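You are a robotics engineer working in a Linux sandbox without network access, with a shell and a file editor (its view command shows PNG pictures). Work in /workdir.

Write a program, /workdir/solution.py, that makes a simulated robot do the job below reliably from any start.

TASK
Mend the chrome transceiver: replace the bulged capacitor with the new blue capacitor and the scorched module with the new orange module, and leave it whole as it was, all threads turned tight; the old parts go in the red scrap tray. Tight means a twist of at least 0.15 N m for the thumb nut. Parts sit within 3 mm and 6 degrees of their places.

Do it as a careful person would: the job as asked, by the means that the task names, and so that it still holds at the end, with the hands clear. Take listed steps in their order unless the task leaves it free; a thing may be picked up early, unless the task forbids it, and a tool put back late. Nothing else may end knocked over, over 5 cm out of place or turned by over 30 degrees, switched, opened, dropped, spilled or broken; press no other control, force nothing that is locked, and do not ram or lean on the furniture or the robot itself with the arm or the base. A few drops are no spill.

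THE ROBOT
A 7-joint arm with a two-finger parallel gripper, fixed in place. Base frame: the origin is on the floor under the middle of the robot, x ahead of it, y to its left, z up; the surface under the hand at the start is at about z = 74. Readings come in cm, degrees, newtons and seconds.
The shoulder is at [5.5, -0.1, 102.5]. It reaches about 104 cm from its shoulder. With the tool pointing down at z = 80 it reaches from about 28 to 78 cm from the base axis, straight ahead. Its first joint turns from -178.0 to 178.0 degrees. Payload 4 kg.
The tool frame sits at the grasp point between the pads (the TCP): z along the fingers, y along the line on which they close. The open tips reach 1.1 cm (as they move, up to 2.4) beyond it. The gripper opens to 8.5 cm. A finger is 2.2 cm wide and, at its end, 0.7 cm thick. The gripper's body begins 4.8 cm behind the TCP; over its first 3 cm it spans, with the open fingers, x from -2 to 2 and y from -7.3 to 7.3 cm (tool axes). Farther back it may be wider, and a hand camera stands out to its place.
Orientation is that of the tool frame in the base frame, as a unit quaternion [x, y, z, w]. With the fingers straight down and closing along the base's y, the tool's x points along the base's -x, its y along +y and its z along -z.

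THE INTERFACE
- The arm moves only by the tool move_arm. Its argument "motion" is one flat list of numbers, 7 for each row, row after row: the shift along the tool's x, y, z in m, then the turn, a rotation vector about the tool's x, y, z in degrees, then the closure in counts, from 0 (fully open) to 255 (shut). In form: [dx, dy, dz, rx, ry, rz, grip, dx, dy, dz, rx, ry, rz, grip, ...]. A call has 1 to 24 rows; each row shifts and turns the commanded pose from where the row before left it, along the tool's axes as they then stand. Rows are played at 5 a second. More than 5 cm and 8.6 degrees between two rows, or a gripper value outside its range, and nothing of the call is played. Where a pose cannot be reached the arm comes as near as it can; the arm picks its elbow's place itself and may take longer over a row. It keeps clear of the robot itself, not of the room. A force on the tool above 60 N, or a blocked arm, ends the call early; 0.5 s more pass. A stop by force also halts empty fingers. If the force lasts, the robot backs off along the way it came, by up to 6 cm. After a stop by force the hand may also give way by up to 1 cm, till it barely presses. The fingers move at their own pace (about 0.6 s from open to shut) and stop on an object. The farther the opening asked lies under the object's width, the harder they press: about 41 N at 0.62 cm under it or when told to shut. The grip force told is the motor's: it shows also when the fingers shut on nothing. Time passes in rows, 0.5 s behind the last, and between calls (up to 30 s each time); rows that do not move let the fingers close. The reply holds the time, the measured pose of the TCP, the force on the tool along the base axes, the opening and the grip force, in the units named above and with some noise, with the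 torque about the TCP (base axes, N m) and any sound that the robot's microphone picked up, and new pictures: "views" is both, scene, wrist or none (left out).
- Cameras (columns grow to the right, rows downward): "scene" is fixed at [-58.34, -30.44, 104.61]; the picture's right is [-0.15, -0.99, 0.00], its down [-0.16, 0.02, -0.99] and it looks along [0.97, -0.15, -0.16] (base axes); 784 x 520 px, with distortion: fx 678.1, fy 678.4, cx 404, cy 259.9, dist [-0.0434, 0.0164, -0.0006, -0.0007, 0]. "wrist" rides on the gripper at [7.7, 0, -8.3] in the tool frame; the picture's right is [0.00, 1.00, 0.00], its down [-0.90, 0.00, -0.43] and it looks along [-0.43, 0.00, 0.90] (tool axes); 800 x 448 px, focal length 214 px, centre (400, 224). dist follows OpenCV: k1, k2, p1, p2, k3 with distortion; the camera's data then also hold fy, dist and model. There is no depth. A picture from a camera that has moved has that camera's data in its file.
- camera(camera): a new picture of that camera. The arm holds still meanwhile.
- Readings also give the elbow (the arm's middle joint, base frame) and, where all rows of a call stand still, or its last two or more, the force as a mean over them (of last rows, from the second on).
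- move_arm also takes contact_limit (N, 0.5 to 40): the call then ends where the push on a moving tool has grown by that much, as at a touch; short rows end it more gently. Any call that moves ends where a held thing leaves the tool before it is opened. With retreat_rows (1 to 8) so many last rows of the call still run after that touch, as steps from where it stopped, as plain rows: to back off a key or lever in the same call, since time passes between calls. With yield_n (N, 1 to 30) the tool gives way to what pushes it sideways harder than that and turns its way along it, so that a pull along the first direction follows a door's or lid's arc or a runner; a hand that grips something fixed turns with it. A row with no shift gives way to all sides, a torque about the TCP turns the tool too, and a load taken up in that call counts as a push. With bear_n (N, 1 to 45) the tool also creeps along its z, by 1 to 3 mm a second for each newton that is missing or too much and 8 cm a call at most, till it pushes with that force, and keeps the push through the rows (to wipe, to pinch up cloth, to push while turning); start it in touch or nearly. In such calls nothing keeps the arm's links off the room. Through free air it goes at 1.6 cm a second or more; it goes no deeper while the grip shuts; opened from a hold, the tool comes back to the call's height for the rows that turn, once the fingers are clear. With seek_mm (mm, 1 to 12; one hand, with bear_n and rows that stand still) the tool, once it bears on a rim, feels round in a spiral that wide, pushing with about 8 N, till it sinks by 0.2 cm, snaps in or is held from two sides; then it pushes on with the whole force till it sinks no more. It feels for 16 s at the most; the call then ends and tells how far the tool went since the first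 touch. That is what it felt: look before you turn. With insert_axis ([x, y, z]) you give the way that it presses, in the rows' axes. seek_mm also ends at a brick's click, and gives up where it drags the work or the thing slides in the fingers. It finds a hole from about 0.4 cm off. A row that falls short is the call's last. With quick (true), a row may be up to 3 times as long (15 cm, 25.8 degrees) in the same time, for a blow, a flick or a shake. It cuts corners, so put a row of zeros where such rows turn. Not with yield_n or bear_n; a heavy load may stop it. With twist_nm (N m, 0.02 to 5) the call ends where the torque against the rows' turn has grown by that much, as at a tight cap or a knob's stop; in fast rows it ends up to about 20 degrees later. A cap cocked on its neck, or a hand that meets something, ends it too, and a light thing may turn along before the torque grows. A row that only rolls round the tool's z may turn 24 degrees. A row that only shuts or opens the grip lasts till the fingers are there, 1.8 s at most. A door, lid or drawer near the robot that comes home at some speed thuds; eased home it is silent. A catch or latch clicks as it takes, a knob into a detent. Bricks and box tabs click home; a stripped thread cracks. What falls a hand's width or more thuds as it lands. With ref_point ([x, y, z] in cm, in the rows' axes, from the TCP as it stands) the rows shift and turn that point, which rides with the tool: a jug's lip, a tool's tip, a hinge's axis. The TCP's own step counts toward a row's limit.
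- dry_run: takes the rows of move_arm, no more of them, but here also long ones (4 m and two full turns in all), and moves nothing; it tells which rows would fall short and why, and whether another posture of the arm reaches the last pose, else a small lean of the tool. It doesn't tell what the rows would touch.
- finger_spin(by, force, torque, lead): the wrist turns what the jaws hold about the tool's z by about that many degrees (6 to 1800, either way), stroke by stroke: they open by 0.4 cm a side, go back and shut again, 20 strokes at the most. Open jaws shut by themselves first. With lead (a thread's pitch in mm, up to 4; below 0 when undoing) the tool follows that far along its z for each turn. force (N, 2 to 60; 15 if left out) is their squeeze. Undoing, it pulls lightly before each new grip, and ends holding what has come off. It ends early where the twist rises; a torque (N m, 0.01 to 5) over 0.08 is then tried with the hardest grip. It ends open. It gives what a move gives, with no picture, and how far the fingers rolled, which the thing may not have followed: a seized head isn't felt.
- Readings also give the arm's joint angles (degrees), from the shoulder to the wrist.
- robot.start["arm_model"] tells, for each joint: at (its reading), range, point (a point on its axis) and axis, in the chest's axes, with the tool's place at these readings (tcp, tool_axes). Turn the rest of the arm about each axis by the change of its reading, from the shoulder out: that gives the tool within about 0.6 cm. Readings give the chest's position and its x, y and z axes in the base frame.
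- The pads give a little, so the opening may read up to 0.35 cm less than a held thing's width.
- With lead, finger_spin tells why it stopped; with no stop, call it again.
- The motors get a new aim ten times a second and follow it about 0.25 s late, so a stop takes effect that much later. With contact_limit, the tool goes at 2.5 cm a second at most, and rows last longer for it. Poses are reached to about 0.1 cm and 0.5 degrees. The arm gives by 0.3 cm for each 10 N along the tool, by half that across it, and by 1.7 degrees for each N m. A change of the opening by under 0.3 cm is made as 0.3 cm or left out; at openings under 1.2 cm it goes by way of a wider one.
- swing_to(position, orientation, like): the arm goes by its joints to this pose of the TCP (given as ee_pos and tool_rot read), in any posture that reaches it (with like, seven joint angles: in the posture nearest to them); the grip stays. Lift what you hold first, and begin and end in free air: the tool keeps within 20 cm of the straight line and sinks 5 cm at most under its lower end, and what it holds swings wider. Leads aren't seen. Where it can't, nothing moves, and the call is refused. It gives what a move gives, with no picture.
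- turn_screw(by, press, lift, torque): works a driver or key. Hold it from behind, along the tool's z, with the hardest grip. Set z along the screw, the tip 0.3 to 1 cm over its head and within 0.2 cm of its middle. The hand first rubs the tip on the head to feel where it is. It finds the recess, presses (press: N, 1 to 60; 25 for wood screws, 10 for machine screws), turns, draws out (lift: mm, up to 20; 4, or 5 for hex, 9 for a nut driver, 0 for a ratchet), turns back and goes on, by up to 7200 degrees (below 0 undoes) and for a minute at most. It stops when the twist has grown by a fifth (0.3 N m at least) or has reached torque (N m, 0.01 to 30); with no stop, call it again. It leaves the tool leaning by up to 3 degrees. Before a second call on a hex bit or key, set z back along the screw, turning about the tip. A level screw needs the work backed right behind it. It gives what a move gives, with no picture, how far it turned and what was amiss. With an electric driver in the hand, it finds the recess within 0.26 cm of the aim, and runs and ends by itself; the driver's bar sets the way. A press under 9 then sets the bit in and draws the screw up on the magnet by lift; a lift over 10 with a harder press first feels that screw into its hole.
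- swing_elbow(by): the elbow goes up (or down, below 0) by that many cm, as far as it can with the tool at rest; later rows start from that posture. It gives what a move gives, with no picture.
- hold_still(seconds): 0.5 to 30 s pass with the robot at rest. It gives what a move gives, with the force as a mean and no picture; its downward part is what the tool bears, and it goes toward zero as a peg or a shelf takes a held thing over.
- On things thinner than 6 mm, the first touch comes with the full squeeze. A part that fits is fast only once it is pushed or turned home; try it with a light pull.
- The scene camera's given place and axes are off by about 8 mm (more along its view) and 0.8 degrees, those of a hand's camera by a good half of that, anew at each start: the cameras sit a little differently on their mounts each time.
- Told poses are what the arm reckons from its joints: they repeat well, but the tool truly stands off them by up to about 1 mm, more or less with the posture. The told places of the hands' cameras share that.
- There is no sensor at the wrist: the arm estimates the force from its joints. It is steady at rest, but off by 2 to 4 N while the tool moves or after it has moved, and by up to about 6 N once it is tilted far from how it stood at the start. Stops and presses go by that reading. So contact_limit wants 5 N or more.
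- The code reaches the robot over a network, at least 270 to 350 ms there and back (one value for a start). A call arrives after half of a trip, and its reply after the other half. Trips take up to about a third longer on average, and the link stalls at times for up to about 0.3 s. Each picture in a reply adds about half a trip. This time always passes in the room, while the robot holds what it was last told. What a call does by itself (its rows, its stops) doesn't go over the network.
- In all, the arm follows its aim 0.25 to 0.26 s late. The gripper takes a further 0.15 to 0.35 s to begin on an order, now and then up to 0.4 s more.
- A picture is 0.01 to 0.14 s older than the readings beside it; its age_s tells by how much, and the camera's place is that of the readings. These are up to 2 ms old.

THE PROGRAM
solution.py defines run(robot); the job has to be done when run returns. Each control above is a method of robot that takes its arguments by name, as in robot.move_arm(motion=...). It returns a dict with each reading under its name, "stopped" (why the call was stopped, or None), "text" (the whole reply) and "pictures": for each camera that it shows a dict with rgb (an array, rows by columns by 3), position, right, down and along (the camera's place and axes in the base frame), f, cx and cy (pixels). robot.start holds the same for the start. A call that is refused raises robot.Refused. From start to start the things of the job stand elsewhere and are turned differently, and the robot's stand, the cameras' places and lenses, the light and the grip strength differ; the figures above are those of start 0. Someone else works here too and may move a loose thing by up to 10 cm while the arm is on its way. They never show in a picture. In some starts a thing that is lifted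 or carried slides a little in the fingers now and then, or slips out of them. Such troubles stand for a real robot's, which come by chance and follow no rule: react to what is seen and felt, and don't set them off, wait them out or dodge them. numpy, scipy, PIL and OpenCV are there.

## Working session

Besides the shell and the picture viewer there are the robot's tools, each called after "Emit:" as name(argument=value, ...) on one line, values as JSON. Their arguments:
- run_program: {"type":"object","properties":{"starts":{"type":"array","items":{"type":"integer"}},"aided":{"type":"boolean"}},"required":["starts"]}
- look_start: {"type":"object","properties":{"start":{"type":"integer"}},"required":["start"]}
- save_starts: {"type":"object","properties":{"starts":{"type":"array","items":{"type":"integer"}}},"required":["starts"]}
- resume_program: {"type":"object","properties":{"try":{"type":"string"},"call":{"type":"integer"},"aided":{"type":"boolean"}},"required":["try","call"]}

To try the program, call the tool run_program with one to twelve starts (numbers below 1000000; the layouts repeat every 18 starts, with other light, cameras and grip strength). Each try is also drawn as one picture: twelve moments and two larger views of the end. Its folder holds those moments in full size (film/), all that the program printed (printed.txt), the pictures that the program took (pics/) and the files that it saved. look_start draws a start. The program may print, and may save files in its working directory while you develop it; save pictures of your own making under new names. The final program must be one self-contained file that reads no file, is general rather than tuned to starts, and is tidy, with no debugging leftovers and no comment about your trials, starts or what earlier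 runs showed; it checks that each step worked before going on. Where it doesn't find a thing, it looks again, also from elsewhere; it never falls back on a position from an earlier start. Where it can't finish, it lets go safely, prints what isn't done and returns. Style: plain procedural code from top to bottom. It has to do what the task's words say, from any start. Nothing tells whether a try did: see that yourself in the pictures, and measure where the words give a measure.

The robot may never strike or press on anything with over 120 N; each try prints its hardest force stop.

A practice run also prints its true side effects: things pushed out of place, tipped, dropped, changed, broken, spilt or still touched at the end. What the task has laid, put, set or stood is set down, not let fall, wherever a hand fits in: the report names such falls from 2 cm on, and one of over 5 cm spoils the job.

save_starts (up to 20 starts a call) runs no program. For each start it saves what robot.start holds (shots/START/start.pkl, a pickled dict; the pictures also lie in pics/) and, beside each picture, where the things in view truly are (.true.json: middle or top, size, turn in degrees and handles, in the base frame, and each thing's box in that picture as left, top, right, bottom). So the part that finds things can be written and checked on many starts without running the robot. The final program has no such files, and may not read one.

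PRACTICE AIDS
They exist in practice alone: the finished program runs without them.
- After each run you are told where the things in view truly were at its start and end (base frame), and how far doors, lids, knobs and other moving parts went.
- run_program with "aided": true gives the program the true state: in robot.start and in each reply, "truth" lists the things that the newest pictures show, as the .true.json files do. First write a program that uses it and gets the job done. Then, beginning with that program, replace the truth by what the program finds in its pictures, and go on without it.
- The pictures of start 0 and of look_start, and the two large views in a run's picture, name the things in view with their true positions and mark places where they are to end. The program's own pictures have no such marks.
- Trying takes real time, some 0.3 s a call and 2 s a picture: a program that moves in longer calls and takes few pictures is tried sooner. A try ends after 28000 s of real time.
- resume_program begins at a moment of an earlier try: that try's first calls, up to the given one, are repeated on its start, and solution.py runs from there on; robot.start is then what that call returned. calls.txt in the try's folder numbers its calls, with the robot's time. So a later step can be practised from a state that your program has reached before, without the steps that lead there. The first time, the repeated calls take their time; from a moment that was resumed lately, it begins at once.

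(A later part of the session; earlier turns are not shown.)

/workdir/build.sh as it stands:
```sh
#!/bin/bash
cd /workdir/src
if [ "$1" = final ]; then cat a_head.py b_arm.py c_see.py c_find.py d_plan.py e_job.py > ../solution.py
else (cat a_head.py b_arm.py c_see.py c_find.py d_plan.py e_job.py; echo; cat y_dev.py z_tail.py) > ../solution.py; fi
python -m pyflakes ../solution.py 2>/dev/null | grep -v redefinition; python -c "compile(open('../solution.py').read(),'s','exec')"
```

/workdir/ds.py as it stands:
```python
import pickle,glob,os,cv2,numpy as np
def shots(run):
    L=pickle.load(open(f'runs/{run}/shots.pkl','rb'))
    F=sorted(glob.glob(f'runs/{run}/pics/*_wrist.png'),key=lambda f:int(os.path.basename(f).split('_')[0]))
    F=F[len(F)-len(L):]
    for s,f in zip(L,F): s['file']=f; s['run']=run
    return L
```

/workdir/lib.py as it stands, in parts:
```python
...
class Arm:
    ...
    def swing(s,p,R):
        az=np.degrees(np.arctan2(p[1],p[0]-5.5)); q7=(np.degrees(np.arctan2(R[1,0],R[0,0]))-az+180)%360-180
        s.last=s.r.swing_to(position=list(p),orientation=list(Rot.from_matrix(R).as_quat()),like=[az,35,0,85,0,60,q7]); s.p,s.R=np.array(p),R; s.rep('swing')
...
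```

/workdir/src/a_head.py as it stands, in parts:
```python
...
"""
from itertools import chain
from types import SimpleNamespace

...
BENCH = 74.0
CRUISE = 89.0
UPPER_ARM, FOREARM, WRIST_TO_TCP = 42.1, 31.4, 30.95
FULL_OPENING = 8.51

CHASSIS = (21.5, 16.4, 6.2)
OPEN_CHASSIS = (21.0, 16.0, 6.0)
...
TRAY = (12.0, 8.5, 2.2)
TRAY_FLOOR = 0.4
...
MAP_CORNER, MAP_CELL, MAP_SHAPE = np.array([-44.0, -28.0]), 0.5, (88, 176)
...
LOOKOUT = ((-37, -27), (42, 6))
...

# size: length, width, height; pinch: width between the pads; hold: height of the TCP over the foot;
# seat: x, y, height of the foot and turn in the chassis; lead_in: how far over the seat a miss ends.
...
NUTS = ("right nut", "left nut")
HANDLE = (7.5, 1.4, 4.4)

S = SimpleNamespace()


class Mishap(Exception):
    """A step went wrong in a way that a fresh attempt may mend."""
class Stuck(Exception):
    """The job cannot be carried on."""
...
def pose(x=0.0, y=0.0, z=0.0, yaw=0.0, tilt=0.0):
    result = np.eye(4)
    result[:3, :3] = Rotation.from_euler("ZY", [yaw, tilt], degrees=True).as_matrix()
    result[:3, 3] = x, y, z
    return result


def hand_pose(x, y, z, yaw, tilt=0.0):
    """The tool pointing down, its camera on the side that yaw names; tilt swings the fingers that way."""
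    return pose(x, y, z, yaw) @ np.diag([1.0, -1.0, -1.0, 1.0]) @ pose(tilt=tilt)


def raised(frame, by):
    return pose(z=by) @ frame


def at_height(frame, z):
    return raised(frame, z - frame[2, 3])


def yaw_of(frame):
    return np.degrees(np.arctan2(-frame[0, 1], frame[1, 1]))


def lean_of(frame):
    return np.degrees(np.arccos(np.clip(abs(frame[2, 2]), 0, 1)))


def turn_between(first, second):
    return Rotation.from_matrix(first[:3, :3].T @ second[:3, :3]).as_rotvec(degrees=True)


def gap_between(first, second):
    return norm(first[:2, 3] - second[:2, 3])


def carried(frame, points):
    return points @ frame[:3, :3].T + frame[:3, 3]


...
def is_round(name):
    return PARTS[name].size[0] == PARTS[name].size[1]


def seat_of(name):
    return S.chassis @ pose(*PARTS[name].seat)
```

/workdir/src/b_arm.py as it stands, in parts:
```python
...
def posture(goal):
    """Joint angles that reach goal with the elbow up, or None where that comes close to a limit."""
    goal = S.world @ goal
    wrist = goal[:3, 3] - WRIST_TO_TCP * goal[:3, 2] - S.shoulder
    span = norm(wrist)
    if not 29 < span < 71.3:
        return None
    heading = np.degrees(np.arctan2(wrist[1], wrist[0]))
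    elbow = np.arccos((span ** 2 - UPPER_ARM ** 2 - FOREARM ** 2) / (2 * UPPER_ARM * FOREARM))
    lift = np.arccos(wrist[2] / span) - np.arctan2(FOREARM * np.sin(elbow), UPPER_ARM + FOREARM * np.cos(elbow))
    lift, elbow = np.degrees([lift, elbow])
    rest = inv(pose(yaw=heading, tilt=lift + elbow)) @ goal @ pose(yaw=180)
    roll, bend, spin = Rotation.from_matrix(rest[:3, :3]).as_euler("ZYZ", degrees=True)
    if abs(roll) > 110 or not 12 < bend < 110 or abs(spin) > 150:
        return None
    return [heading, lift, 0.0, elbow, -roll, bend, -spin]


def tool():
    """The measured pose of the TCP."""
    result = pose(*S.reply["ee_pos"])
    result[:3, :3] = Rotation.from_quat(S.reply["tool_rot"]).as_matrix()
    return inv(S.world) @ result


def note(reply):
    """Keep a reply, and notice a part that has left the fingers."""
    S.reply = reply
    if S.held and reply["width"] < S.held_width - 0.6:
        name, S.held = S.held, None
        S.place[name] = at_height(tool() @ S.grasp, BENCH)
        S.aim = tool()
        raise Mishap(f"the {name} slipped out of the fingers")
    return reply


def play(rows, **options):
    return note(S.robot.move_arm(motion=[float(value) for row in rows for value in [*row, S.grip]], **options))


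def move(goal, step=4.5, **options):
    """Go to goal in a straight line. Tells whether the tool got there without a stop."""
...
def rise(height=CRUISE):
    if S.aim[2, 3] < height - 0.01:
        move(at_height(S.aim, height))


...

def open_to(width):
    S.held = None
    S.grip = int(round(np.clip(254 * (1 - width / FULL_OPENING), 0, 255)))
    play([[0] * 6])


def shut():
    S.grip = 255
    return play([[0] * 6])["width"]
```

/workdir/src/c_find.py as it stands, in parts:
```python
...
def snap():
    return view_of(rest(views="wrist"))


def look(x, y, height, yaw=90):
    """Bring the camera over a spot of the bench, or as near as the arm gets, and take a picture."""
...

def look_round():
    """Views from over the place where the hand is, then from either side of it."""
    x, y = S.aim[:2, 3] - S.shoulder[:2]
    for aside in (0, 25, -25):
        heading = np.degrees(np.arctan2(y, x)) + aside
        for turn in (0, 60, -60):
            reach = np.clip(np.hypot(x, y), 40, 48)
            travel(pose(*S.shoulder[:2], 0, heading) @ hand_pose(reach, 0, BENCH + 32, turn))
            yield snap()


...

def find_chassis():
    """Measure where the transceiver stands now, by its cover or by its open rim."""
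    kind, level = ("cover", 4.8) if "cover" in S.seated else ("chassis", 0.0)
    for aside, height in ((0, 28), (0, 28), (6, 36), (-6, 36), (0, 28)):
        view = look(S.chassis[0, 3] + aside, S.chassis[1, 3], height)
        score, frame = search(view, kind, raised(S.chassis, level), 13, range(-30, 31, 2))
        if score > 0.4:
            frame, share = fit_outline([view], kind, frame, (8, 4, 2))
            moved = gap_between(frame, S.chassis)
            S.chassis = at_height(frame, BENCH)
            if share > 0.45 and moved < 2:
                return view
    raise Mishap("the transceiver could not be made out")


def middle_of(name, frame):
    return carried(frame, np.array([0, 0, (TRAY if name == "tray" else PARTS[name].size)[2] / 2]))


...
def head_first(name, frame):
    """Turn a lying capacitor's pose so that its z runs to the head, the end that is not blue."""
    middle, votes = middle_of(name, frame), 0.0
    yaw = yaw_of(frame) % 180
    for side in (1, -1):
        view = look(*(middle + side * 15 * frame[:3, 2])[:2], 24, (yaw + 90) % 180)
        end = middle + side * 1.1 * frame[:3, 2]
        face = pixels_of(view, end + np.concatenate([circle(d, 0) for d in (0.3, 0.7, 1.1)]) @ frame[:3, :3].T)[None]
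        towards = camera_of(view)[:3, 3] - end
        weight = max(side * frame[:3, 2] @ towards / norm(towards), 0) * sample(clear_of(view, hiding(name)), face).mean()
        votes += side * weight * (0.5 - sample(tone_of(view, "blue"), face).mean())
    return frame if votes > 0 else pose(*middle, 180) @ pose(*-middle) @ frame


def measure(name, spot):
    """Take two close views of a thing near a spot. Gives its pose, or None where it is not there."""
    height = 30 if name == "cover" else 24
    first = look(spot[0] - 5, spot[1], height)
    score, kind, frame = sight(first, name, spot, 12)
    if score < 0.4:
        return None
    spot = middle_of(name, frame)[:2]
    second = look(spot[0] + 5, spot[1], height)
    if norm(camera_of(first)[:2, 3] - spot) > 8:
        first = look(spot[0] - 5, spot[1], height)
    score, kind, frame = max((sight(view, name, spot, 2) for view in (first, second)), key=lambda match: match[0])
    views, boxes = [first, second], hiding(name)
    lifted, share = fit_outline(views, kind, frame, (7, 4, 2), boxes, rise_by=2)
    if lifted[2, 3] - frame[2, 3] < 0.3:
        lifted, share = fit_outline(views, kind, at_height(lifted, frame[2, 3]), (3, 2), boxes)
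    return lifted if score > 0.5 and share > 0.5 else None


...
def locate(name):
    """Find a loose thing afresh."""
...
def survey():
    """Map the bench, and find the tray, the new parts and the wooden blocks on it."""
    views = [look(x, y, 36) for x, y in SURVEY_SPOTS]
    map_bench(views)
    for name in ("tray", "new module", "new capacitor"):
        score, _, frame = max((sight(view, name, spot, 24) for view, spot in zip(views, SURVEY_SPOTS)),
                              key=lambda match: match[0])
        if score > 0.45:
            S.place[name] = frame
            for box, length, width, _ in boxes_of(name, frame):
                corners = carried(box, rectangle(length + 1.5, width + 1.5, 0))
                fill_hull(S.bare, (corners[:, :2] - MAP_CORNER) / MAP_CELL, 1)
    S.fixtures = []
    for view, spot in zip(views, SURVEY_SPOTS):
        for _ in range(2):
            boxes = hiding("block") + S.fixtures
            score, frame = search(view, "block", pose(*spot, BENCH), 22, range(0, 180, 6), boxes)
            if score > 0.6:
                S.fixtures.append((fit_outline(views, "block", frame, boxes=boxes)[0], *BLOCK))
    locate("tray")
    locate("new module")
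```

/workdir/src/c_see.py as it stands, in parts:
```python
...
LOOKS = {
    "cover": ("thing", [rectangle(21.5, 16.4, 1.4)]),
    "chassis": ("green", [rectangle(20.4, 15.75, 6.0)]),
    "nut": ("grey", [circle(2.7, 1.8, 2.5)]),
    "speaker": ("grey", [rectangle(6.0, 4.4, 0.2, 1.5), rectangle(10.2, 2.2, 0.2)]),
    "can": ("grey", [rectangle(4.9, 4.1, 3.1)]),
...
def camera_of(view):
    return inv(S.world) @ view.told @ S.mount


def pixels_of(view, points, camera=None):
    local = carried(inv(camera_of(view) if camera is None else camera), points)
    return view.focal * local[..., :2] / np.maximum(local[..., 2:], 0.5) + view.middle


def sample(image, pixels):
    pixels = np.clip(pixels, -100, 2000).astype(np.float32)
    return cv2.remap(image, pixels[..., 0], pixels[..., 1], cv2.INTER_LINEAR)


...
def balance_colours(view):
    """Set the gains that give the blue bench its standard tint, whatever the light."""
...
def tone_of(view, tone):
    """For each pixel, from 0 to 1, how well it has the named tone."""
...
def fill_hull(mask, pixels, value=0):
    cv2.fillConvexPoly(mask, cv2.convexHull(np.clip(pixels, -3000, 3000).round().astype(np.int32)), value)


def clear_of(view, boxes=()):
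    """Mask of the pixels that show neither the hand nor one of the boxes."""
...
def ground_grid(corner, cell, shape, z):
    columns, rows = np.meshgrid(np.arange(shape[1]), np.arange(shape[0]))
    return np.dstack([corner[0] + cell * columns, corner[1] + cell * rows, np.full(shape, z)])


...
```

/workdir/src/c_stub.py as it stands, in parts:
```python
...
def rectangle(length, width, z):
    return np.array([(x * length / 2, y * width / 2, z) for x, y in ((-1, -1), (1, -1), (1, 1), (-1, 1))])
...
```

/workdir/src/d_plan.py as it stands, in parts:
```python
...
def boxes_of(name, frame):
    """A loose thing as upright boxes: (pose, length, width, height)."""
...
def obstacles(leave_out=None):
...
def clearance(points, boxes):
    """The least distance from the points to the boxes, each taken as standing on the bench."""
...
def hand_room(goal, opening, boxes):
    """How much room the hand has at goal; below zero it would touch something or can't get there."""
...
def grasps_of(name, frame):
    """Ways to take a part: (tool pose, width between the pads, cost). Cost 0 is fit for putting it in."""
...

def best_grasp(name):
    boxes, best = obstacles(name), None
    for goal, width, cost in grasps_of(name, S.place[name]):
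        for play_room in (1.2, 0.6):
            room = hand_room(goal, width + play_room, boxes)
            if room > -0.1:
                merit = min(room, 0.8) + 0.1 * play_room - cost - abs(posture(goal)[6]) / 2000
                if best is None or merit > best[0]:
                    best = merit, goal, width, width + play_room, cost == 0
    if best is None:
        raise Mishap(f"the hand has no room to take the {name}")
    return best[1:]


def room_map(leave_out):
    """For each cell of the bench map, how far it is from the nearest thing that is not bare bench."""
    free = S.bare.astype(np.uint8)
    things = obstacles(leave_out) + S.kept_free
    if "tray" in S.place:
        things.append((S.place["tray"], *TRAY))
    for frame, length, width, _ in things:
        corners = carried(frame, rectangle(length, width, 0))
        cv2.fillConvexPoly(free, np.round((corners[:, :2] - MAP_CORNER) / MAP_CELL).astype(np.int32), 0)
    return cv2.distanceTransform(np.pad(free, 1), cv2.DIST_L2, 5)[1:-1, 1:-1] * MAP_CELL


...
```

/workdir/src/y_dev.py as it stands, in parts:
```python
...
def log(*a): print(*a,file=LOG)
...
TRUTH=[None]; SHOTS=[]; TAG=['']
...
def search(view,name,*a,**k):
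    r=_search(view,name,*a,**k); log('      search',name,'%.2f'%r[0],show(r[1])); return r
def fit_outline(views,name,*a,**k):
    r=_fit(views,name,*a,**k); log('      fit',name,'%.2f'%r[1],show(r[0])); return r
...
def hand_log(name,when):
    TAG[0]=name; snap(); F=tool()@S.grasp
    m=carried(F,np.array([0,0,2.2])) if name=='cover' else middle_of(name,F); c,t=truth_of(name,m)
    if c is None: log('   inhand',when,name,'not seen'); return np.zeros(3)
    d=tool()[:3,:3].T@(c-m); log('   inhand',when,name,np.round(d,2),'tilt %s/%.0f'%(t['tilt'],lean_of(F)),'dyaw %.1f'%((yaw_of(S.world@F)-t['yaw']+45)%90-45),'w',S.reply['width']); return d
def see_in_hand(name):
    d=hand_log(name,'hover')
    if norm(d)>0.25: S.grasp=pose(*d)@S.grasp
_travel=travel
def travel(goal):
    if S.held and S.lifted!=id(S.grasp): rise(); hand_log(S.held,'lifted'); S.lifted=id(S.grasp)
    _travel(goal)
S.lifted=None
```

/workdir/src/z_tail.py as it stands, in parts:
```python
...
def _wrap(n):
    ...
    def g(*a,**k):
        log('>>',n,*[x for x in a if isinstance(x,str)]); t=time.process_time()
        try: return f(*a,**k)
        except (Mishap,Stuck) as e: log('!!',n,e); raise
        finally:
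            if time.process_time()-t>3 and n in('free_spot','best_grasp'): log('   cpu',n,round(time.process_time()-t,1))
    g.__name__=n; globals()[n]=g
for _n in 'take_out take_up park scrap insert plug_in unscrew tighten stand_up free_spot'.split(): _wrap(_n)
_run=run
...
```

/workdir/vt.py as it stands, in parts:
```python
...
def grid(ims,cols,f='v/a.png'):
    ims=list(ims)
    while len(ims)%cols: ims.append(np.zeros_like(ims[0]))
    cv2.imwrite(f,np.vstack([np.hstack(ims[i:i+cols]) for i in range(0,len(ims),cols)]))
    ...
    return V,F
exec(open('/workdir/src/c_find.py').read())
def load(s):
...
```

```bash
cd /workdir && cat > t7.py <<'E'
from vt import *
L=shots('017_start1')
for i,s in enumerate(L): print(i,s['call'],s['tag'][:28],s['name'],sep=':',end=' | ')
E
python t7.py | fold -w 4000
```

```text
0:1:find_transceiver/mend/run: | 1:3:look_round/find_transceiver/: | 2:5:find_transceiver/mend/run: | 3:7:find_transceiver/mend/run: | 4:9:find_transceiver/mend/run: | 5:11:find_transceiver/mend/run: | 6:13:find_transceiver/mend/run: | 7:15:find_transceiver/mend/run: | 8:17:survey/mend/run: | 9:19:survey/mend/run: | 10:21:survey/mend/run: | 11:23:measure/locate/locate:tray | 12:25:measure/locate/locate:tray | 13:27:measure/locate/locate:new module | 14:29:measure/locate/locate:new module | 15:31:measure/locate/locate:new capacitor | 16:33:measure/locate/locate:new capacitor | 17:35:head_first/locate/locate:new capacitor | 18:37:head_first/locate/locate:new capacitor | 19:39:measure/locate/locate:new capacitor | 20:41:measure/locate/locate:new capacitor | 21:43:head_first/locate/locate:new capacitor | 22:45:head_first/locate/locate:new capacitor | 23:52:hand_log/travel/set_down:new capacitor | 24:54:hand_log/see_in_hand/set_dow:new capacitor | 25:60:measure/locate/locate:new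 capacitor | 26:62:measure/locate/locate:new capacitor | 27:64:find_chassis/find_chassis/un:new capacitor | 28:72:find_chassis/find_chassis/un:new capacitor | 29:80:find_chassis/find_chassis/un:new capacitor | 30:88:hand_log/travel/set_down:right nut | 31:90:hand_log/see_in_hand/set_dow:right nut | 32:96:measure/locate/locate:right nut | 33:98:measure/locate/locate:right nut | 34:100:find_chassis/find_chassis/un:right nut | 35:108:find_chassis/find_chassis/un:right nut | 36:116:find_chassis/find_chassis/un:right nut | 37:124:hand_log/travel/set_down:left nut | 38:126:hand_log/see_in_hand/set_dow:left nut | 39:132:measure/locate/locate:left nut | 40:134:measure/locate/locate:left nut | 41:136:find_chassis/find_chassis/ta:left nut | 42:144:hand_log/travel/set_down:cover | 43:146:hand_log/see_in_hand/set_dow:cover | 44:152:measure/locate/locate:cover | 45:154:measure/locate/locate:cover | 46:156:find_chassis/find_chassis/ta:cover | 47:164:hand_log/travel/set_down:speaker | 48:166:hand_log/see_in_hand/set_dow:speaker | 49:172:measure/locate/locate:speaker | 50:174:measure/locate/locate:speaker | 51:176:find_chassis/find_chassis/ta:speaker | 52:184:hand_log/travel/set_down:can | 53:186:hand_log/see_in_hand/set_dow:can | 54:192:measure/locate/locate:can | 55:194:measure/locate/locate:can | 56:196:find_chassis/find_chassis/ta:can | 57:204:hand_log/travel/measure:old capacitor | 58:206:measure/locate/locate:old capacitor | 59:208:measure/locate/locate:old capacitor | 60:210:hand_log/see_in_hand/set_dow:old capacitor | 61:216:find_chassis/find_chassis/fe:old capacitor | 62:218:measure/locate/locate:new capacitor | 63:220:measure/locate/locate:new capacitor | 64:227:hand_log/travel/insert:new capacitor | 65:229:hand_log/see_in_hand/insert:new capacitor | 66:237:find_chassis/find_chassis/ta:new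 capacitor | 67:245:hand_log/travel/measure:old module | 68:247:measure/locate/locate:old module | 69:249:measure/locate/locate:old module | 70:251:hand_log/see_in_hand/set_dow:old module | 71:257:find_chassis/find_chassis/fe:old module | 72:259:measure/locate/locate:new module | 73:261:measure/locate/locate:new module | 74:268:hand_log/travel/insert:new module | 75:270:hand_log/see_in_hand/insert:new module | 76:276:hand_log/travel/set_down:new module | 77:278:hand_log/see_in_hand/set_dow:new module | 78:284:find_chassis/find_chassis/fe:new module | 79:286:measure/locate/locate:new module | 80:288:measure/locate/locate:new module | 81:295:hand_log/travel/insert:new module | 82:297:hand_log/see_in_hand/insert:new module | 83:304:find_chassis/find_chassis/fe:new module | 84:306:measure/locate/locate:can | 85:308:measure/locate/locate:can | 86:315:hand_log/travel/insert:can | 87:317:hand_log/see_in_hand/insert:can | 88:343:find_chassis/find_chassis/fe:can | 89:345:measure/locate/locate:speaker | 90:347:measure/locate/locate:speaker | 91:354:hand_log/travel/insert:speaker | 92:356:hand_log/see_in_hand/insert:speaker | 93:362:find_chassis/find_chassis/fe:speaker | 94:364:measure/loca
te/locate:cover | 95:366:measure/locate/locate:cover | 96:374:find_chassis/find_chassis/fe:cover | 97:376:measure/locate/locate:cover | 98:378:measure/locate/locate:cover | 99:385:hand_log/travel/insert:cover | 100:387:hand_log/see_in_hand/insert:cover | 101:393:find_chassis/find_chassis/fe:cover | 102:395:measure/locate/locate:right nut | 103:397:measure/locate/locate:right nut | 104:404:hand_log/travel/insert:right nut | 105:406:hand_log/see_in_hand/insert:right nut | 106:433:hand_log/travel/set_down:right nut | 107:435:hand_log/see_in_hand/set_dow:right nut | 108:441:find_chassis/find_chassis/fe:right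 nut | 109:443:measure/locate/locate:right nut | 110:445:measure/locate/locate:right nut | 111:452:hand_log/travel/insert:right nut | 112:454:hand_log/see_in_hand/insert:right nut | 113:460:find_chassis/find_chassis/ti:right nut | 114:468:find_chassis/find_chassis/ti:right nut | 115:476:find_chassis/find_chassis/ti:right nut | 116:484:find_chassis/find_chassis/fe:right nut | 117:486:measure/locate/locate:left nut | 118:488:measure/locate/locate:left nut | 119:495:hand_log/travel/insert:left nut | 120:497:hand_log/see_in_hand/insert:left nut | 121:513:find_chassis/find_chassis/ti:left nut | 122:521:find_chassis/find_chassis/ti:left nut | 123:529:find_chassis/find_chassis/ti:left nut | 124:537:find_chassis/find_chassis/me:left nut | 
```

```bash
cd /workdir && cat > t7.py <<'E'
from vt import *
L=shots('017_start1')
ims=[]
for i in (46,51,56,66,83,88,93,124):
    a=cv2.imread(L[i]['file'])[110:300,290:510]; a=(255*(a/255)**0.75).astype(np.uint8)
    ims.append(cv2.resize(a,None,fx=1.8,fy=1.8,interpolation=cv2.INTER_CUBIC))
grid(ims,4)
E
python t7.py
```

```text
(no output)
```

View /workdir/v/a.png

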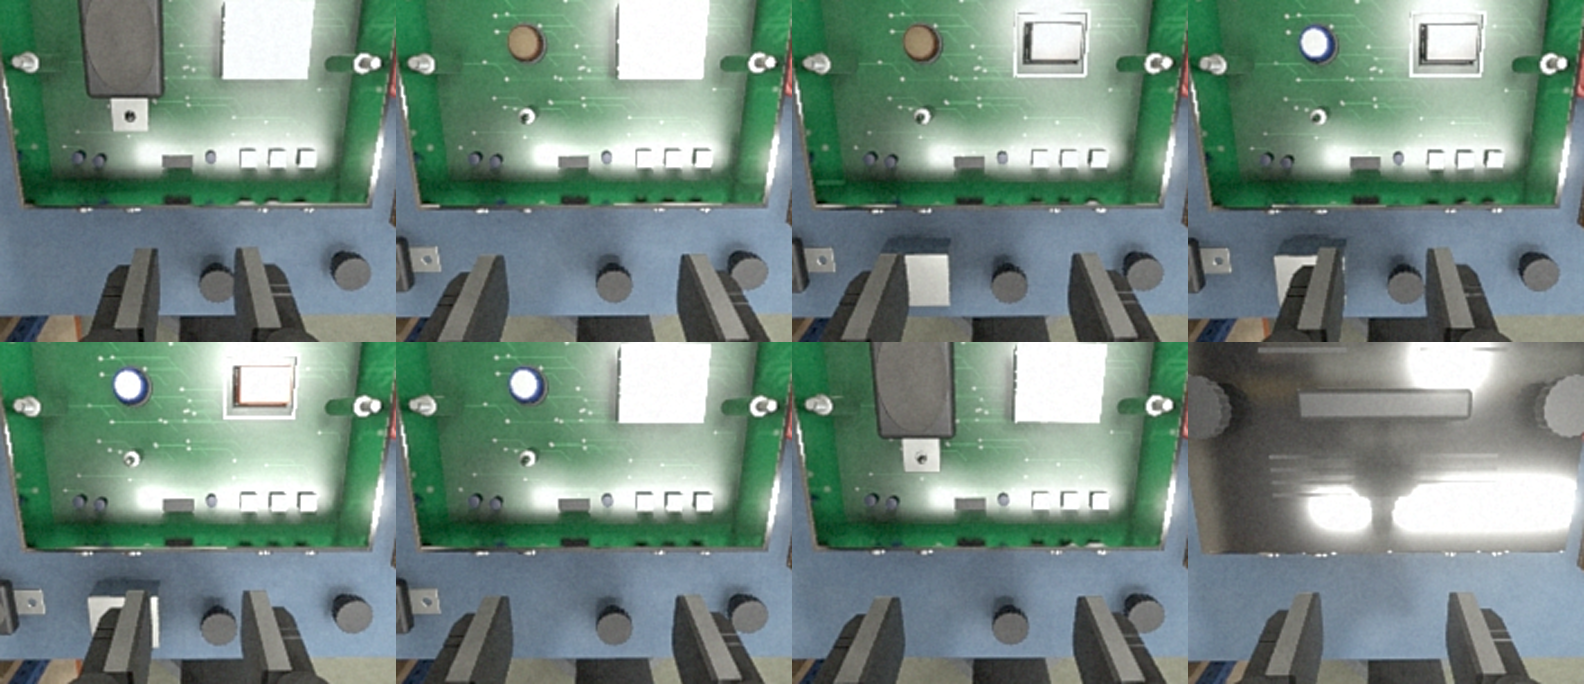

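```bash
cd /workdir && cp -r src src_017 && rm src/c_stub.py && python - <<'E'
def sub(p,*pairs):
    s=open(p).read()
    for a,b in pairs:
        assert s.count(a)==1,(p,a,s.count(a))
        s=s.replace(a,b)
    open(p,'w').write(s)
sub('src/a_head.py',
('from itertools import chain\n',''),
('FULL_OPENING = 8.51\n','FULL_OPENING = 8.51\nFINGERTIP = 2.4\n'),
)
sub('src/b_arm.py',
('29 < span < 71.3','29 < span < 72.6'),
('''    S.reply = reply
    if S.held and reply["width"] < S.held_width - 0.6:
        name, S.held = S.held, None
        S.place[name] = at_height(tool() @ S.grasp, BENCH)
        S.aim = tool()
''','''    S.reply = reply
    S.snapped = S.snapped or "snap" in reply["text"]
    if S.held and reply["width"] < S.held_width - 0.6:
        name, S.held, S.aim = S.held, None, tool()
        frame = S.aim @ S.grasp
        if gap_between(frame, seat_of(name)) < 1.5:
            S.seated.add(name)
        else:
            S.place[name] = pose(*frame[:2, 3], BENCH, yaw_of(frame))
'''),
('''def travel(goal):
    """Go up, and across to goal, which has to be in free air."""
    joints = posture(goal)
    if joints is None:
        raise Mishap("a place was out of reach")
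    rise(min(CRUISE, goal[2, 3]))
    target = S.world @ goal
    note(S.robot.swing_to(position=target[:3, 3].tolist(), like=[float(angle) for angle in joints],
                          orientation=Rotation.from_matrix(target[:3, :3]).as_quat().tolist()))
    S.aim = goal
    if S.reply["stopped"] or norm(tool()[:3, 3] - goal[:3, 3]) > 1:
        S.aim = tool()
        raise Mishap("the arm met something on its way")
''','''def swing(goal):
    """Go to goal by the joints. Tells whether the arm found a way."""
    joints, target = posture(goal), S.world @ goal
    if joints is None:
        return False
    try:
        note(S.robot.swing_to(position=target[:3, 3].tolist(), like=[float(angle) for angle in joints],
                              orientation=Rotation.from_matrix(target[:3, :3]).as_quat().tolist()))
    except S.robot.Refused:
        return False
    S.aim = goal
    if S.reply["stopped"] or norm(tool()[:3, 3] - goal[:3, 3]) > 1:
        S.aim = tool()
        raise Mishap("the arm met something on its way")
    return True


def travel(goal):
    """Go up, and across to goal, which has to be in free air; in stages where one swing won't do."""
    rise()
    if swing(goal):
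        return
    for share, spot in ((0, S.aim[:2, 3]), (0.5, S.aim[:2, 3]), (1, S.aim[:2, 3])):
        swing(hand_pose(*(spot + share * (goal[:2, 3] - spot)), CRUISE + 4, 90))
    if not swing(goal):
        raise Mishap("a place was out of reach")
'''),
('''def open_to(width):
''','''def feel_in(force):
    """Bear on the held part and feel round for its seat, then ease off. Tells whether it found a hold."""
    found = "sank" in play([[0] * 6] * 3, bear_n=force, seek_mm=3)["text"]
    play([[0] * 6] * 4, bear_n=6)
    S.aim = tool()
    return found


def open_to(width):
'''),
)
s=open('src/b_arm.py').read()
s=s.replace('''    for share, spot in ((0, S.aim[:2, 3]), (0.5, S.aim[:2, 3]), (1, S.aim[:2, 3])):
        swing(hand_pose(*(spot + share * (goal[:2, 3] - spot)), CRUISE + 4, 90))
''','''    for spot in np.linspace(S.aim[:2, 3], goal[:2, 3], 3):
        swing(hand_pose(*spot, CRUISE + 4, 90))
''')
open('src/b_arm.py','w').write(s)

s=open('src/c_find.py').read()
a=s.index('def look_round'); b=s.index('def find_chassis')
s=s[:a]+'''def overlook(spot):
    """Take a wide view straight down from high over a spot, the camera on the side away from the robot."""
    x, y = spot - S.shoulder[:2]
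    travel(pose(*S.shoulder[:2], 0, np.degrees(np.arctan2(y, x))) @ hand_pose(np.clip(np.hypot(x, y), 40, 55), 0, BENCH + 32, 0, 25))
    return snap()


def bench_in(view):
    """The outline of the bench top as far as a view shows it."""
    grid = ground_grid(camera_of(view)[:2, 3] - 70, 1.0, (140, 140), BENCH)
    bare = sample(tone_of(view, "bare") * clear_of(view), pixels_of(view, grid)) > 0.5
    bare = cv2.morphologyEx(bare.astype(np.uint8), cv2.MORPH_OPEN, np.ones((7, 7)))
    if not bare.any():
        raise Mishap("the bench is nowhere to be seen")
    groups = cv2.connectedComponents(cv2.dilate(bare, np.ones((25, 25))))[1] * bare
    largest = groups == np.argmax(np.bincount(groups[groups > 0]))
    return cv2.convexHull(grid[largest][:, :2].astype(np.float32))[:, 0]


def lay_work_frame(cover):
    cover = S.world @ cover
    away = cover[:2, 1] @ (cover[:2, 3] - S.shoulder[:2]) > 0
    S.world, S.bench = at_height(cover, 0) @ pose(yaw=0 if away else 180), None
    S.aim, S.chassis = tool(), pose(z=BENCH)


def find_transceiver():
    """Lay the work frame on the transceiver, and learn from its cover how the camera sits on the hand."""
    S.world, S.mount = np.eye(4), np.eye(4)
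    S.aim = frame = tool()
    for attempt in range(5):
        view = overlook(frame[:2, 3])
        balance_colours(view)
        S.bench, before = bench_in(view), frame
        score, frame = search(view, "cover", pose(*camera_of(view)[:2, 3], BENCH + 4.8), 55, range(0, 180, 5))
        if attempt and score > 0.5 and gap_between(frame, before) < 6:
            break
    else:
        raise Mishap("the transceiver is nowhere to be seen")
    lay_work_frame(frame)
    view = look(0, 0, 30)
    balance_colours(view)
    score, frame = search(view, "cover", pose(z=BENCH + 4.8), 12, range(-90, 90, 2))
    if score < 0.55:
        raise Mishap("the transceiver could not be made out")
    lay_work_frame(frame)
    views = [view, look(0, -1, 32, 20), look(0, -1, 32, 160), look(14, -2, 27), look(-14, -2, 27)]
    frame, share = fit_outline(views, "cover", pose(z=BENCH + 4.8), (12, 8, 4, 2, 2), calibrate=True)
    if share < 0.45:
        raise Mishap("the transceiver could not be made out")
    lay_work_frame(frame)


'''+s[b:]
open('src/c_find.py','w').write(s)
sub('src/c_find.py',
('''    middle, votes = middle_of(name, frame), 0.0
''','''    middle, votes = carried(frame, LOOKS["lying capacitor"][1][0].mean(axis=0)), 0.0
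'''),
('''    if lifted[2, 3] - frame[2, 3] < 0.3:
        lifted, share = fit_outline(views, kind, at_height(lifted, frame[2, 3]), (3, 2), boxes)
''','''    on_block = clearance(np.array([[*spot, BENCH]]), S.fixtures) < 0
    if lifted[2, 3] - frame[2, 3] < (0.3 if on_block else 0.9):
        lifted, share = fit_outline(views, kind, at_height(lifted, frame[2, 3]), (3, 2), boxes)
'''),
('''    S.fixtures = []
''','''    S.fixtures.clear()
'''),
)
sub('src/d_plan.py',
('''                merit = min(room, 0.8) + 0.1 * play_room - cost - abs(posture(goal)[6]) / 2000
''','''                as_before = abs(goal[:3, 1] @ S.pinched_along.get(name, np.zeros(3)))
                merit = min(room, 0.8) + 0.1 * play_room - cost - 0.15 * as_before - abs(posture(goal)[6]) / 2000
'''),
('''def best_grasp(name):
''','''def best_grasp(name):
    """The grasp with the most room, across the last one if it can be, which sets a leaning part straight."""
'''),
)
s=open('src/d_plan.py').read()
a=s.index('def room_map')
s=s[:a]+'''def room_map(boxes):
    """For each cell of the bench map, how far it is from the nearest box or anything else but bare bench."""
    free = S.bare.astype(np.uint8)
    for frame, length, width, _ in boxes + [(S.place["tray"], *TRAY)]:
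        fill_hull(free, (carried(frame, rectangle(length, width, 0))[:, :2] - MAP_CORNER) / MAP_CELL)
    return cv2.distanceTransform(np.pad(free, 1), cv2.DIST_L2, 5)[1:-1, 1:-1] * MAP_CELL


def footprint(name, z=0.0):
    length, width, _ = PARTS[name].size
    return np.array([(x * length / 2, y * width / 2, z) for x in np.linspace(-1, 1, 7) for y in np.linspace(-1, 1, 7)])


def free_spot(name, grasp, opening, lying=False):
    """Where to set a part down that sits in the hand as grasp tells, with room to take it again."""
    length, width, _ = PARTS[name].size
    kept = [box for other, frame in S.kept_for.items() if other != name for box in boxes_of(other, frame)]
    for margin, boxes in ((1.0, obstacles(name) + kept), (0.4, obstacles(name) + kept), (0.4, obstacles(name))):
        rooms = room_map(boxes)
        rows, columns = np.nonzero(rooms[::2, ::2] > width / 2 + margin - 0.5)
        spots = MAP_CORNER + 2 * MAP_CELL * np.column_stack([columns, rows])
        options = []
        for yaw in range(0, 360, 30 if is_round(name) else 90):
            cells = (spots[:, None] + carried(pose(yaw=yaw), footprint(name))[:, :2] - MAP_CORNER) / MAP_CELL
            cells = np.clip(cells.round().astype(int), 0, np.array(rooms.shape[::-1]) - 1)
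            room = rooms[cells[..., 1], cells[..., 0]].min(axis=1)
            turn = norm(turn_between(S.aim, pose(yaw=yaw, tilt=90 * lying) @ inv(grasp)))
            merit = np.minimum(room, 3.0) - 0.05 * norm(spots - S.chassis[:2, 3], axis=1) - turn / 150
            options += [(merit[index], *spots[index], yaw) for index in np.nonzero(room > margin)[0]]
        for _, x, y, yaw in sorted(options, reverse=True):
            frame = pose(x, y, BENCH + lying * length / 2, yaw, 90 * lying)
            if x < LOOKOUT[0][0] + 4 or hand_room(frame @ inv(grasp), opening, boxes) < margin:
                continue
            if any(cost <= 0.45 * lying and hand_room(goal, pinch + 1.2, boxes) > margin
                   for goal, pinch, cost in grasps_of(name, frame)):
                return frame
    raise Stuck(f"there is no free place for the {name}")


def tray_spot(name):
    """Where in the tray to stand the held part, clear of the rim and of what is there."""
    boxes, best = obstacles(), None
    for x, y, yaw, tilt in product(np.arange(-3.5, 3.6), (-1.5, 0, 1.5), range(0, 360, 30), (0, 12, -12, 24, -24)):
        frame = S.place["tray"] @ pose(x, y, TRAY_FLOOR + abs(tilt) / 45, yaw, tilt)
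        goal = frame @ inv(S.grasp)
        room = min(clearance(carried(frame, footprint(name, 0.3)), boxes), hand_room(goal, S.held_width + 0.8, boxes))
        merit = min(room, 1.2) - abs(tilt) / 40 + 0.05 * abs(x) - norm(turn_between(S.aim, goal)) / 600
        if room > 0.2 and (best is None or merit > best[0]):
            best = merit, frame
    if best is None:
        raise Mishap("the tray is out of reach")
    return best[1]


def in_tray(name):
    spot = carried(inv(S.place["tray"]), middle_of(name, S.place[name]))
    return abs(spot[0]) < TRAY[0] / 2 - 0.8 and abs(spot[1]) < TRAY[1] / 2 - 0.8


'''
open('src/d_plan.py','w').write(s)
sub('src/a_head.py',('from types import','from itertools import product\nfrom types import'))
E
cat > src/e_job.py <<'E'
# ---------------------------------------------------------------- taking and putting parts

def approach(goal, opening, drop=3.5):
    """Bring the open fingers down round a part."""
    open_to(opening)
    travel(at_height(goal, CRUISE))
    move(raised(goal, drop))
    if lower(goal, 0.0, step=0.4) > 0.25:
        raise Mishap("the fingers came down on something")


def grip(name, frame, width):
    """Shut the fingers on the part that stands at frame."""
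    found = shut()
    if abs(found - width) > 0.35:
        open_to(max(found, width) + 0.8)
        raise Mishap(f"the fingers did not get the {name}")
    if is_round(name) and lean_of(frame) < 45:
        frame = pose(*frame[:3, 3], yaw_of(tool()) + 180)
    S.held, S.held_width, S.grasp = name, found, inv(tool()) @ frame
    S.place.pop(name, None)
    S.seated.discard(name)


def let_go(play_room=1.0):
    S.pinched_along[S.held] = S.aim[:3, 1]
    open_to(S.held_width + play_room)
    rise()


def seat_grasp(name):
    return seat_of(name) @ hand_pose(0, 0, PARTS[name].hold, 0)


def take_out(name):
    """Lift a part from its seat in the transceiver."""
    find_chassis()
    part = PARTS[name]
    approach(seat_grasp(name), part.pinch + 1.0)
    grip(name, seat_of(name), part.pinch)
    move(raised(S.aim, part.lead_in + 0.6), step=0.3)
    rise()


def take_up(name):
    """Pick a part from the bench. Tells whether it now sits in the hand as it must for putting it in."""
    locate(name)
    goal, width, opening, straight = best_grasp(name)
    frame = S.place[name]
    approach(goal, opening)
    grip(name, frame, width)
    rise()
    return straight


def set_down(name, frame, slack=1.2):
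    """Stand the held part at frame, feeling for what is under it."""
    goal = frame @ inv(S.grasp)
    travel(at_height(goal, CRUISE))
    move(raised(goal, 3.5))
    if lower(raised(goal, -0.8), 0.8 + slack) > 0.8 + slack:
        S.fixtures.append(boxes_of(name, frame)[0])
        raise Mishap(f"something is in the way of the {name}")
    S.place[name] = frame
    let_go()


def park(name):
    """Set the held part down on a free piece of the bench, upright if the grip allows it."""
    lying = lean_of(S.grasp) > 68
    set_down(name, free_spot(name, S.grasp, S.held_width + 1.0, lying))
    S.kept_for.pop(name, None)


def over_seat(name):
    """The tool pose that puts the held part into its seat, the way round that suits the arm."""
    for turn in (0, 180):
        goal = seat_of(name) @ pose(yaw=turn) @ inv(S.grasp)
        if posture(goal) is not None:
            return goal
    raise Mishap(f"the seat of the {name} is out of reach")


def touch_seat(name, goal):
    """Bring the held part down towards goal till it touches. Gives the height that is left."""
    move(raised(goal, PARTS[name].lead_in + 1.0))
    left = lower(raised(goal, -0.6), 0.6 + PARTS[name].rests) - 0.6
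    if left < -0.4:
        raise Mishap(f"the seat of the {name} is not where it was")
    return left


def insert(name):
    """Lower the held part into its seat, feeling round for it where the part stops short."""
    goal, rests = over_seat(name), PARTS[name].rests
    travel(at_height(goal, CRUISE))
    for shift in AIMS:
        if touch_seat(name, goal @ pose(*shift)) < rests:
            return
        feel_in(9)
        if tool()[2, 3] - goal[2, 3] < rests + SLIDE:
            return
        move(raised(S.aim, 1.0), step=0.3)
    raise Mishap(f"the {name} does not go in")


def snap_in(name):
    """Push the held part into its socket till it is heard to snap home."""
    goal, S.snapped = over_seat(name), False
    travel(at_height(goal, CRUISE))
    for shift in AIMS[:2]:
        touch_seat(name, goal @ pose(*shift))
        for _ in range(3):
            if S.snapped or not feel_in(22):
                break
        if S.snapped:
            return
        move(raised(S.aim, 1.0), step=0.3)
    raise Mishap(f"the {name} does not snap in")


def sits_home(name):
    """Feel with the shut fingertips whether the part under the hand is all the way down in its seat."""
    top = seat_of(name)[2, 3] + (HANDLE if name == "cover" else PARTS[name].size)[2]
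    goal = at_height(S.aim, top + FINGERTIP)
    shut()
    move(raised(goal, 1.8))
    height = lower(raised(goal, -0.6), 0.6 + 0.2) - 0.6
    rise()
    return abs(height) < 0.3


def spin(by, torque, lead):
    S.held = None
    text = note(S.robot.finger_spin(by=by, torque=torque, lead=lead, force=20))["text"]
    S.aim = tool()
    S.grip = int(round(254 * (1 - S.reply["width"] / FULL_OPENING)))
    return text


def unscrew(name):
    """Turn a nut off its stud and lift it."""
    part = PARTS[name]
    for rounds in range(6):
        find_chassis()
        approach(raised(seat_grasp(name), min(0.2 * rounds, 0.4)), part.pinch + 1.3)
        if "come off" in spin(-900, 1.0, -PITCH):
            grip(name, at_height(seat_of(name), S.aim[2, 3] - part.hold), part.pinch)
            rise()
            return
    raise Mishap(f"the {name} does not come off")


def screw_down(name):
    """Turn the nut that is between the fingers down till the twist has risen. Tells whether it did."""
    for rounds in range(5):
        if rounds:
            find_chassis()
            approach(raised(seat_grasp(name), max(0.4 - 0.2 * rounds, 0)), PARTS[name].pinch + 1.3)
        tight = "rose to the torque" in spin(900, TIGHT, PITCH)
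        rise()
        if tight:
            return True
    return False


# ---------------------------------------------------------------- the job

def persist(step, *arguments):
    """Do a step, and begin it afresh after a mishap."""
    for _ in range(7):
        try:
            rise()
            return step(*arguments)
        except Mishap as mishap:
            print(f"{mishap}: trying again")
    raise Stuck("a step failed again and again: " + " ".join([step.__name__, *arguments]))


def keep_room():
    """Set room aside on the bench for the large parts."""
    for name in ("cover", "speaker", "can"):
        S.kept_for[name] = free_spot(name, inv(seat_grasp(name)) @ seat_of(name), PARTS[name].pinch + 1.0)


def stand_up(name):
    """See that a part stands upright on the bench."""
    for _ in range(4):
        if S.held != name:
            locate(name)
            if lean_of(S.place[name]) < 45:
                return
            take_up(name)
        park(name)
    raise Mishap(f"the {name} does not stand")


def lay_aside(name):
    """Move a part from the transceiver to the bench."""
    if name in S.seated:
        unscrew(name) if name in NUTS else take_out(name)
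    if S.held == name:
        park(name)
    locate(name)


def discard(name):
    """Move an old part from its socket into the scrap tray."""
    if name in S.seated:
        take_out(name)
    elif S.held != name:
        take_up(name)
    locate("tray")
    set_down(name, tray_spot(name))
    locate("tray")
    if not in_tray(name):
        locate(name)
    if not in_tray(name):
        raise Mishap(f"the {name} is not in the tray")
    S.done.add(name)


def fetch(name):
    """Get a part into the hand with a fresh, straight grip, by way of a free place where it is hard to take."""
    if name in S.seated:
        unscrew(name) if name in NUTS else take_out(name)
    for _ in range(4):
        if S.held == name:
            park(name)
        find_chassis()
        if take_up(name):
            return
    raise Mishap(f"the {name} cannot be taken straight")


def install(name):
    """Fit a part from the bench into the transceiver, and check that it is home."""
    fetch(name)
    snap_in(name) if name.startswith("new") else insert(name)
    S.seated.add(name)
    if name not in NUTS:
        let_go(0.8)
    elif not screw_down(name):
        raise Mishap(f"the {name} does not get tight")
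    if not sits_home(name):
        raise Mishap(f"the {name} is not home")
    S.done.add(name)


def mend():
    persist(find_transceiver)
    persist(survey)
    keep_room()
    persist(stand_up, "new capacitor")
    for name in (*NUTS, "cover", "speaker", "can"):
        persist(lay_aside, name)
    for kind in ("capacitor", "module"):
        persist(discard, "old " + kind)
        persist(install, "new " + kind)
    for name in ("can", "speaker", "cover", *NUTS):
        persist(install, name)


def withdraw():
    """Set down what is still in the hand, and move the hand clear."""
    if S.held:
        try:
            park(S.held)
        except (Mishap, Stuck):
            if S.held:
                lower(at_height(S.aim, BENCH + FINGERTIP), np.inf)
                let_go()
    rise(CRUISE + 4)


def run(robot):
    S.robot, S.reply = robot, robot.start
    S.world, S.mount, S.gains = np.eye(4), np.eye(4), np.ones(3, np.float32)
    S.shoulder = np.array(robot.start["chest position"]) + robot.start["arm_model"]["point"][1]
    S.aim, S.grip, S.held, S.snapped = tool(), 0, None, False
    S.place, S.kept_for, S.pinched_along, S.fixtures, S.done = {}, {}, {}, [], set()
    S.seated = {name for name in PARTS if not name.startswith("new")}
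    try:
        mend()
    except Stuck as trouble:
        print("Giving up:", trouble)
    try:
        withdraw()
    except Mishap as mishap:
        print(mishap)
    for name in PARTS:
        if name not in S.done:
            print(f"Not done: the {name} is not", "in the scrap tray" if name.startswith("old") else "fitted and checked")
E
python - <<'E'
p='/workdir/src/a_head.py'; s=open(p).read()
a=s.index('# size: length'); b=s.index('NUTS =')
s=s[:a]+'''# size: length, width, height. pinch: width between the pads. hold: height of the TCP over the foot.
# seat: x, y, height of the foot and turn in the chassis. lead_in: the highest that a miss can end over
# the seat. rests: a part that stops lower than this over its seat has found it.
Part = namedtuple("Part", "size pinch hold seat lead_in rests")
PARTS = {
    "right nut": Part((2.7, 2.7, 2.5), 2.7, 3.2, (8.8, 0, 6.2, 90), 1.2, 0.8),
    "left nut": Part((2.7, 2.7, 2.5), 2.7, 3.2, (-8.8, 0, 6.2, 90), 1.2, 0.8),
    "cover": Part((21.5, 16.4, 1.4), 1.4, 5.1, (0, 0, 4.8, 180), 1.4, 0.25),
    "speaker": Part((10.2, 4.4, 1.7), 4.4, 2.6, (-4.1, 1.23, 3.8, 90), 1.2, 0.25),
    "can": Part((4.9, 4.1, 3.1), 4.1, 3.8, (4.0, 1.23, 1.0, 180), 2.4, 0.25),
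    "old capacitor": Part((1.8, 1.8, 2.7), 1.8, 3.8, (-4.1, 1.23, 1.0, 180), 0.6, 0.9),
    "new capacitor": Part((1.8, 1.8, 2.4), 1.8, 3.7, (-4.1, 1.23, 1.0, 180), 0.6, 0.9),
    "old module": Part((3.0, 2.0, 2.4), 2.0, 3.5, (4.0, 1.23, 1.0, 180), 0.8, 0.9),
    "new module": Part((3.0, 2.0, 2.4), 2.0, 3.5, (4.0, 1.23, 1.0, 180), 0.8, 0.9),
}
'''+s[b:]
s=s.replace('HANDLE = (7.5, 1.4, 4.4)\n','HANDLE = (7.5, 1.4, 4.4)\nPITCH, TIGHT = 1.0, 0.25\nSLIDE = 0.3\nAIMS = ((0, 0), (0.2, 0), (-0.2, 0))\n')
s=s.replace('from itertools import product\n','from collections import namedtuple\nfrom itertools import product\n')
open(p,'w').write(s)
p='/workdir/src/y_dev.py'; s=open(p).read()
a=s.index('def see_in_hand')
s=s[:a]+'''_travel=travel
def travel(goal):
    if S.held and S.lifted!=id(S.grasp) and TRUTH[0]: rise(); hand_log(S.held,'lifted'); S.lifted=id(S.grasp)
    _travel(goal)
    import inspect
    if S.held and TRUTH[0] and inspect.stack()[1].function in('insert','snap_in'): hand_log(S.held,'hover')
S.lifted=None
_lower=lower
def lower(goal,*a,**k):
    import inspect
    r=_lower(goal,*a,**k); f=inspect.stack()[1].function
    if f in('sits_home','touch_seat'): log('   '+f,TAG[0],'%.2f'%(r-0.6))
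    if f=='set_down': log('   '+f,TAG[0],'%.2f'%(r-0.8))
    return r
_feel=feel_in
def feel_in(force):
    z=tool()[2,3]; t=S.reply['time_s']; r=_feel(force)
    log('   feel_in',S.held,r,'snap' if S.snapped and S.held.startswith('new') else '','sank %.2f left %.2f %.0fs'%(z-tool()[2,3],(tool()@S.grasp)[2,3]-seat_of(S.held)[2,3],S.reply['time_s']-t))
    if TRUTH[0]: hand_log(S.held,'felt')
    return r
'''
open(p,'w').write(s)
p='/workdir/src/z_tail.py'; s=open(p).read()
s=s.replace("'take_out take_up park scrap insert plug_in unscrew tighten stand_up free_spot'","'take_out take_up park discard insert snap_in unscrew screw_down stand_up free_spot install lay_aside find_transceiver survey'")
s=s.replace("        log('>>',n,","        if a and isinstance(a[0],str): TAG[0]=a[0]\n        log('>>',n,")
open(p,'w').write(s)
E
./build.sh; grep -n "S.bench\b" src/*.py | head -20
```

```text
src/c_find.py:43:    S.world, S.bench = at_height(cover, 0) @ pose(yaw=0 if away else 180), None
src/c_find.py:54:        S.bench, before = bench_in(view), frame
src/c_find.py:185:    S.bench = cv2.convexHull(np.vstack([points, points * (1, 0) + (0, BEHIND + 5)]).astype(np.float32))[:, 0]
src/c_see.py:131:    if S.bench is not None:
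src/c_see.py:133:        fill_hull(over_bench, (S.bench - corner) / cell, 1)
```

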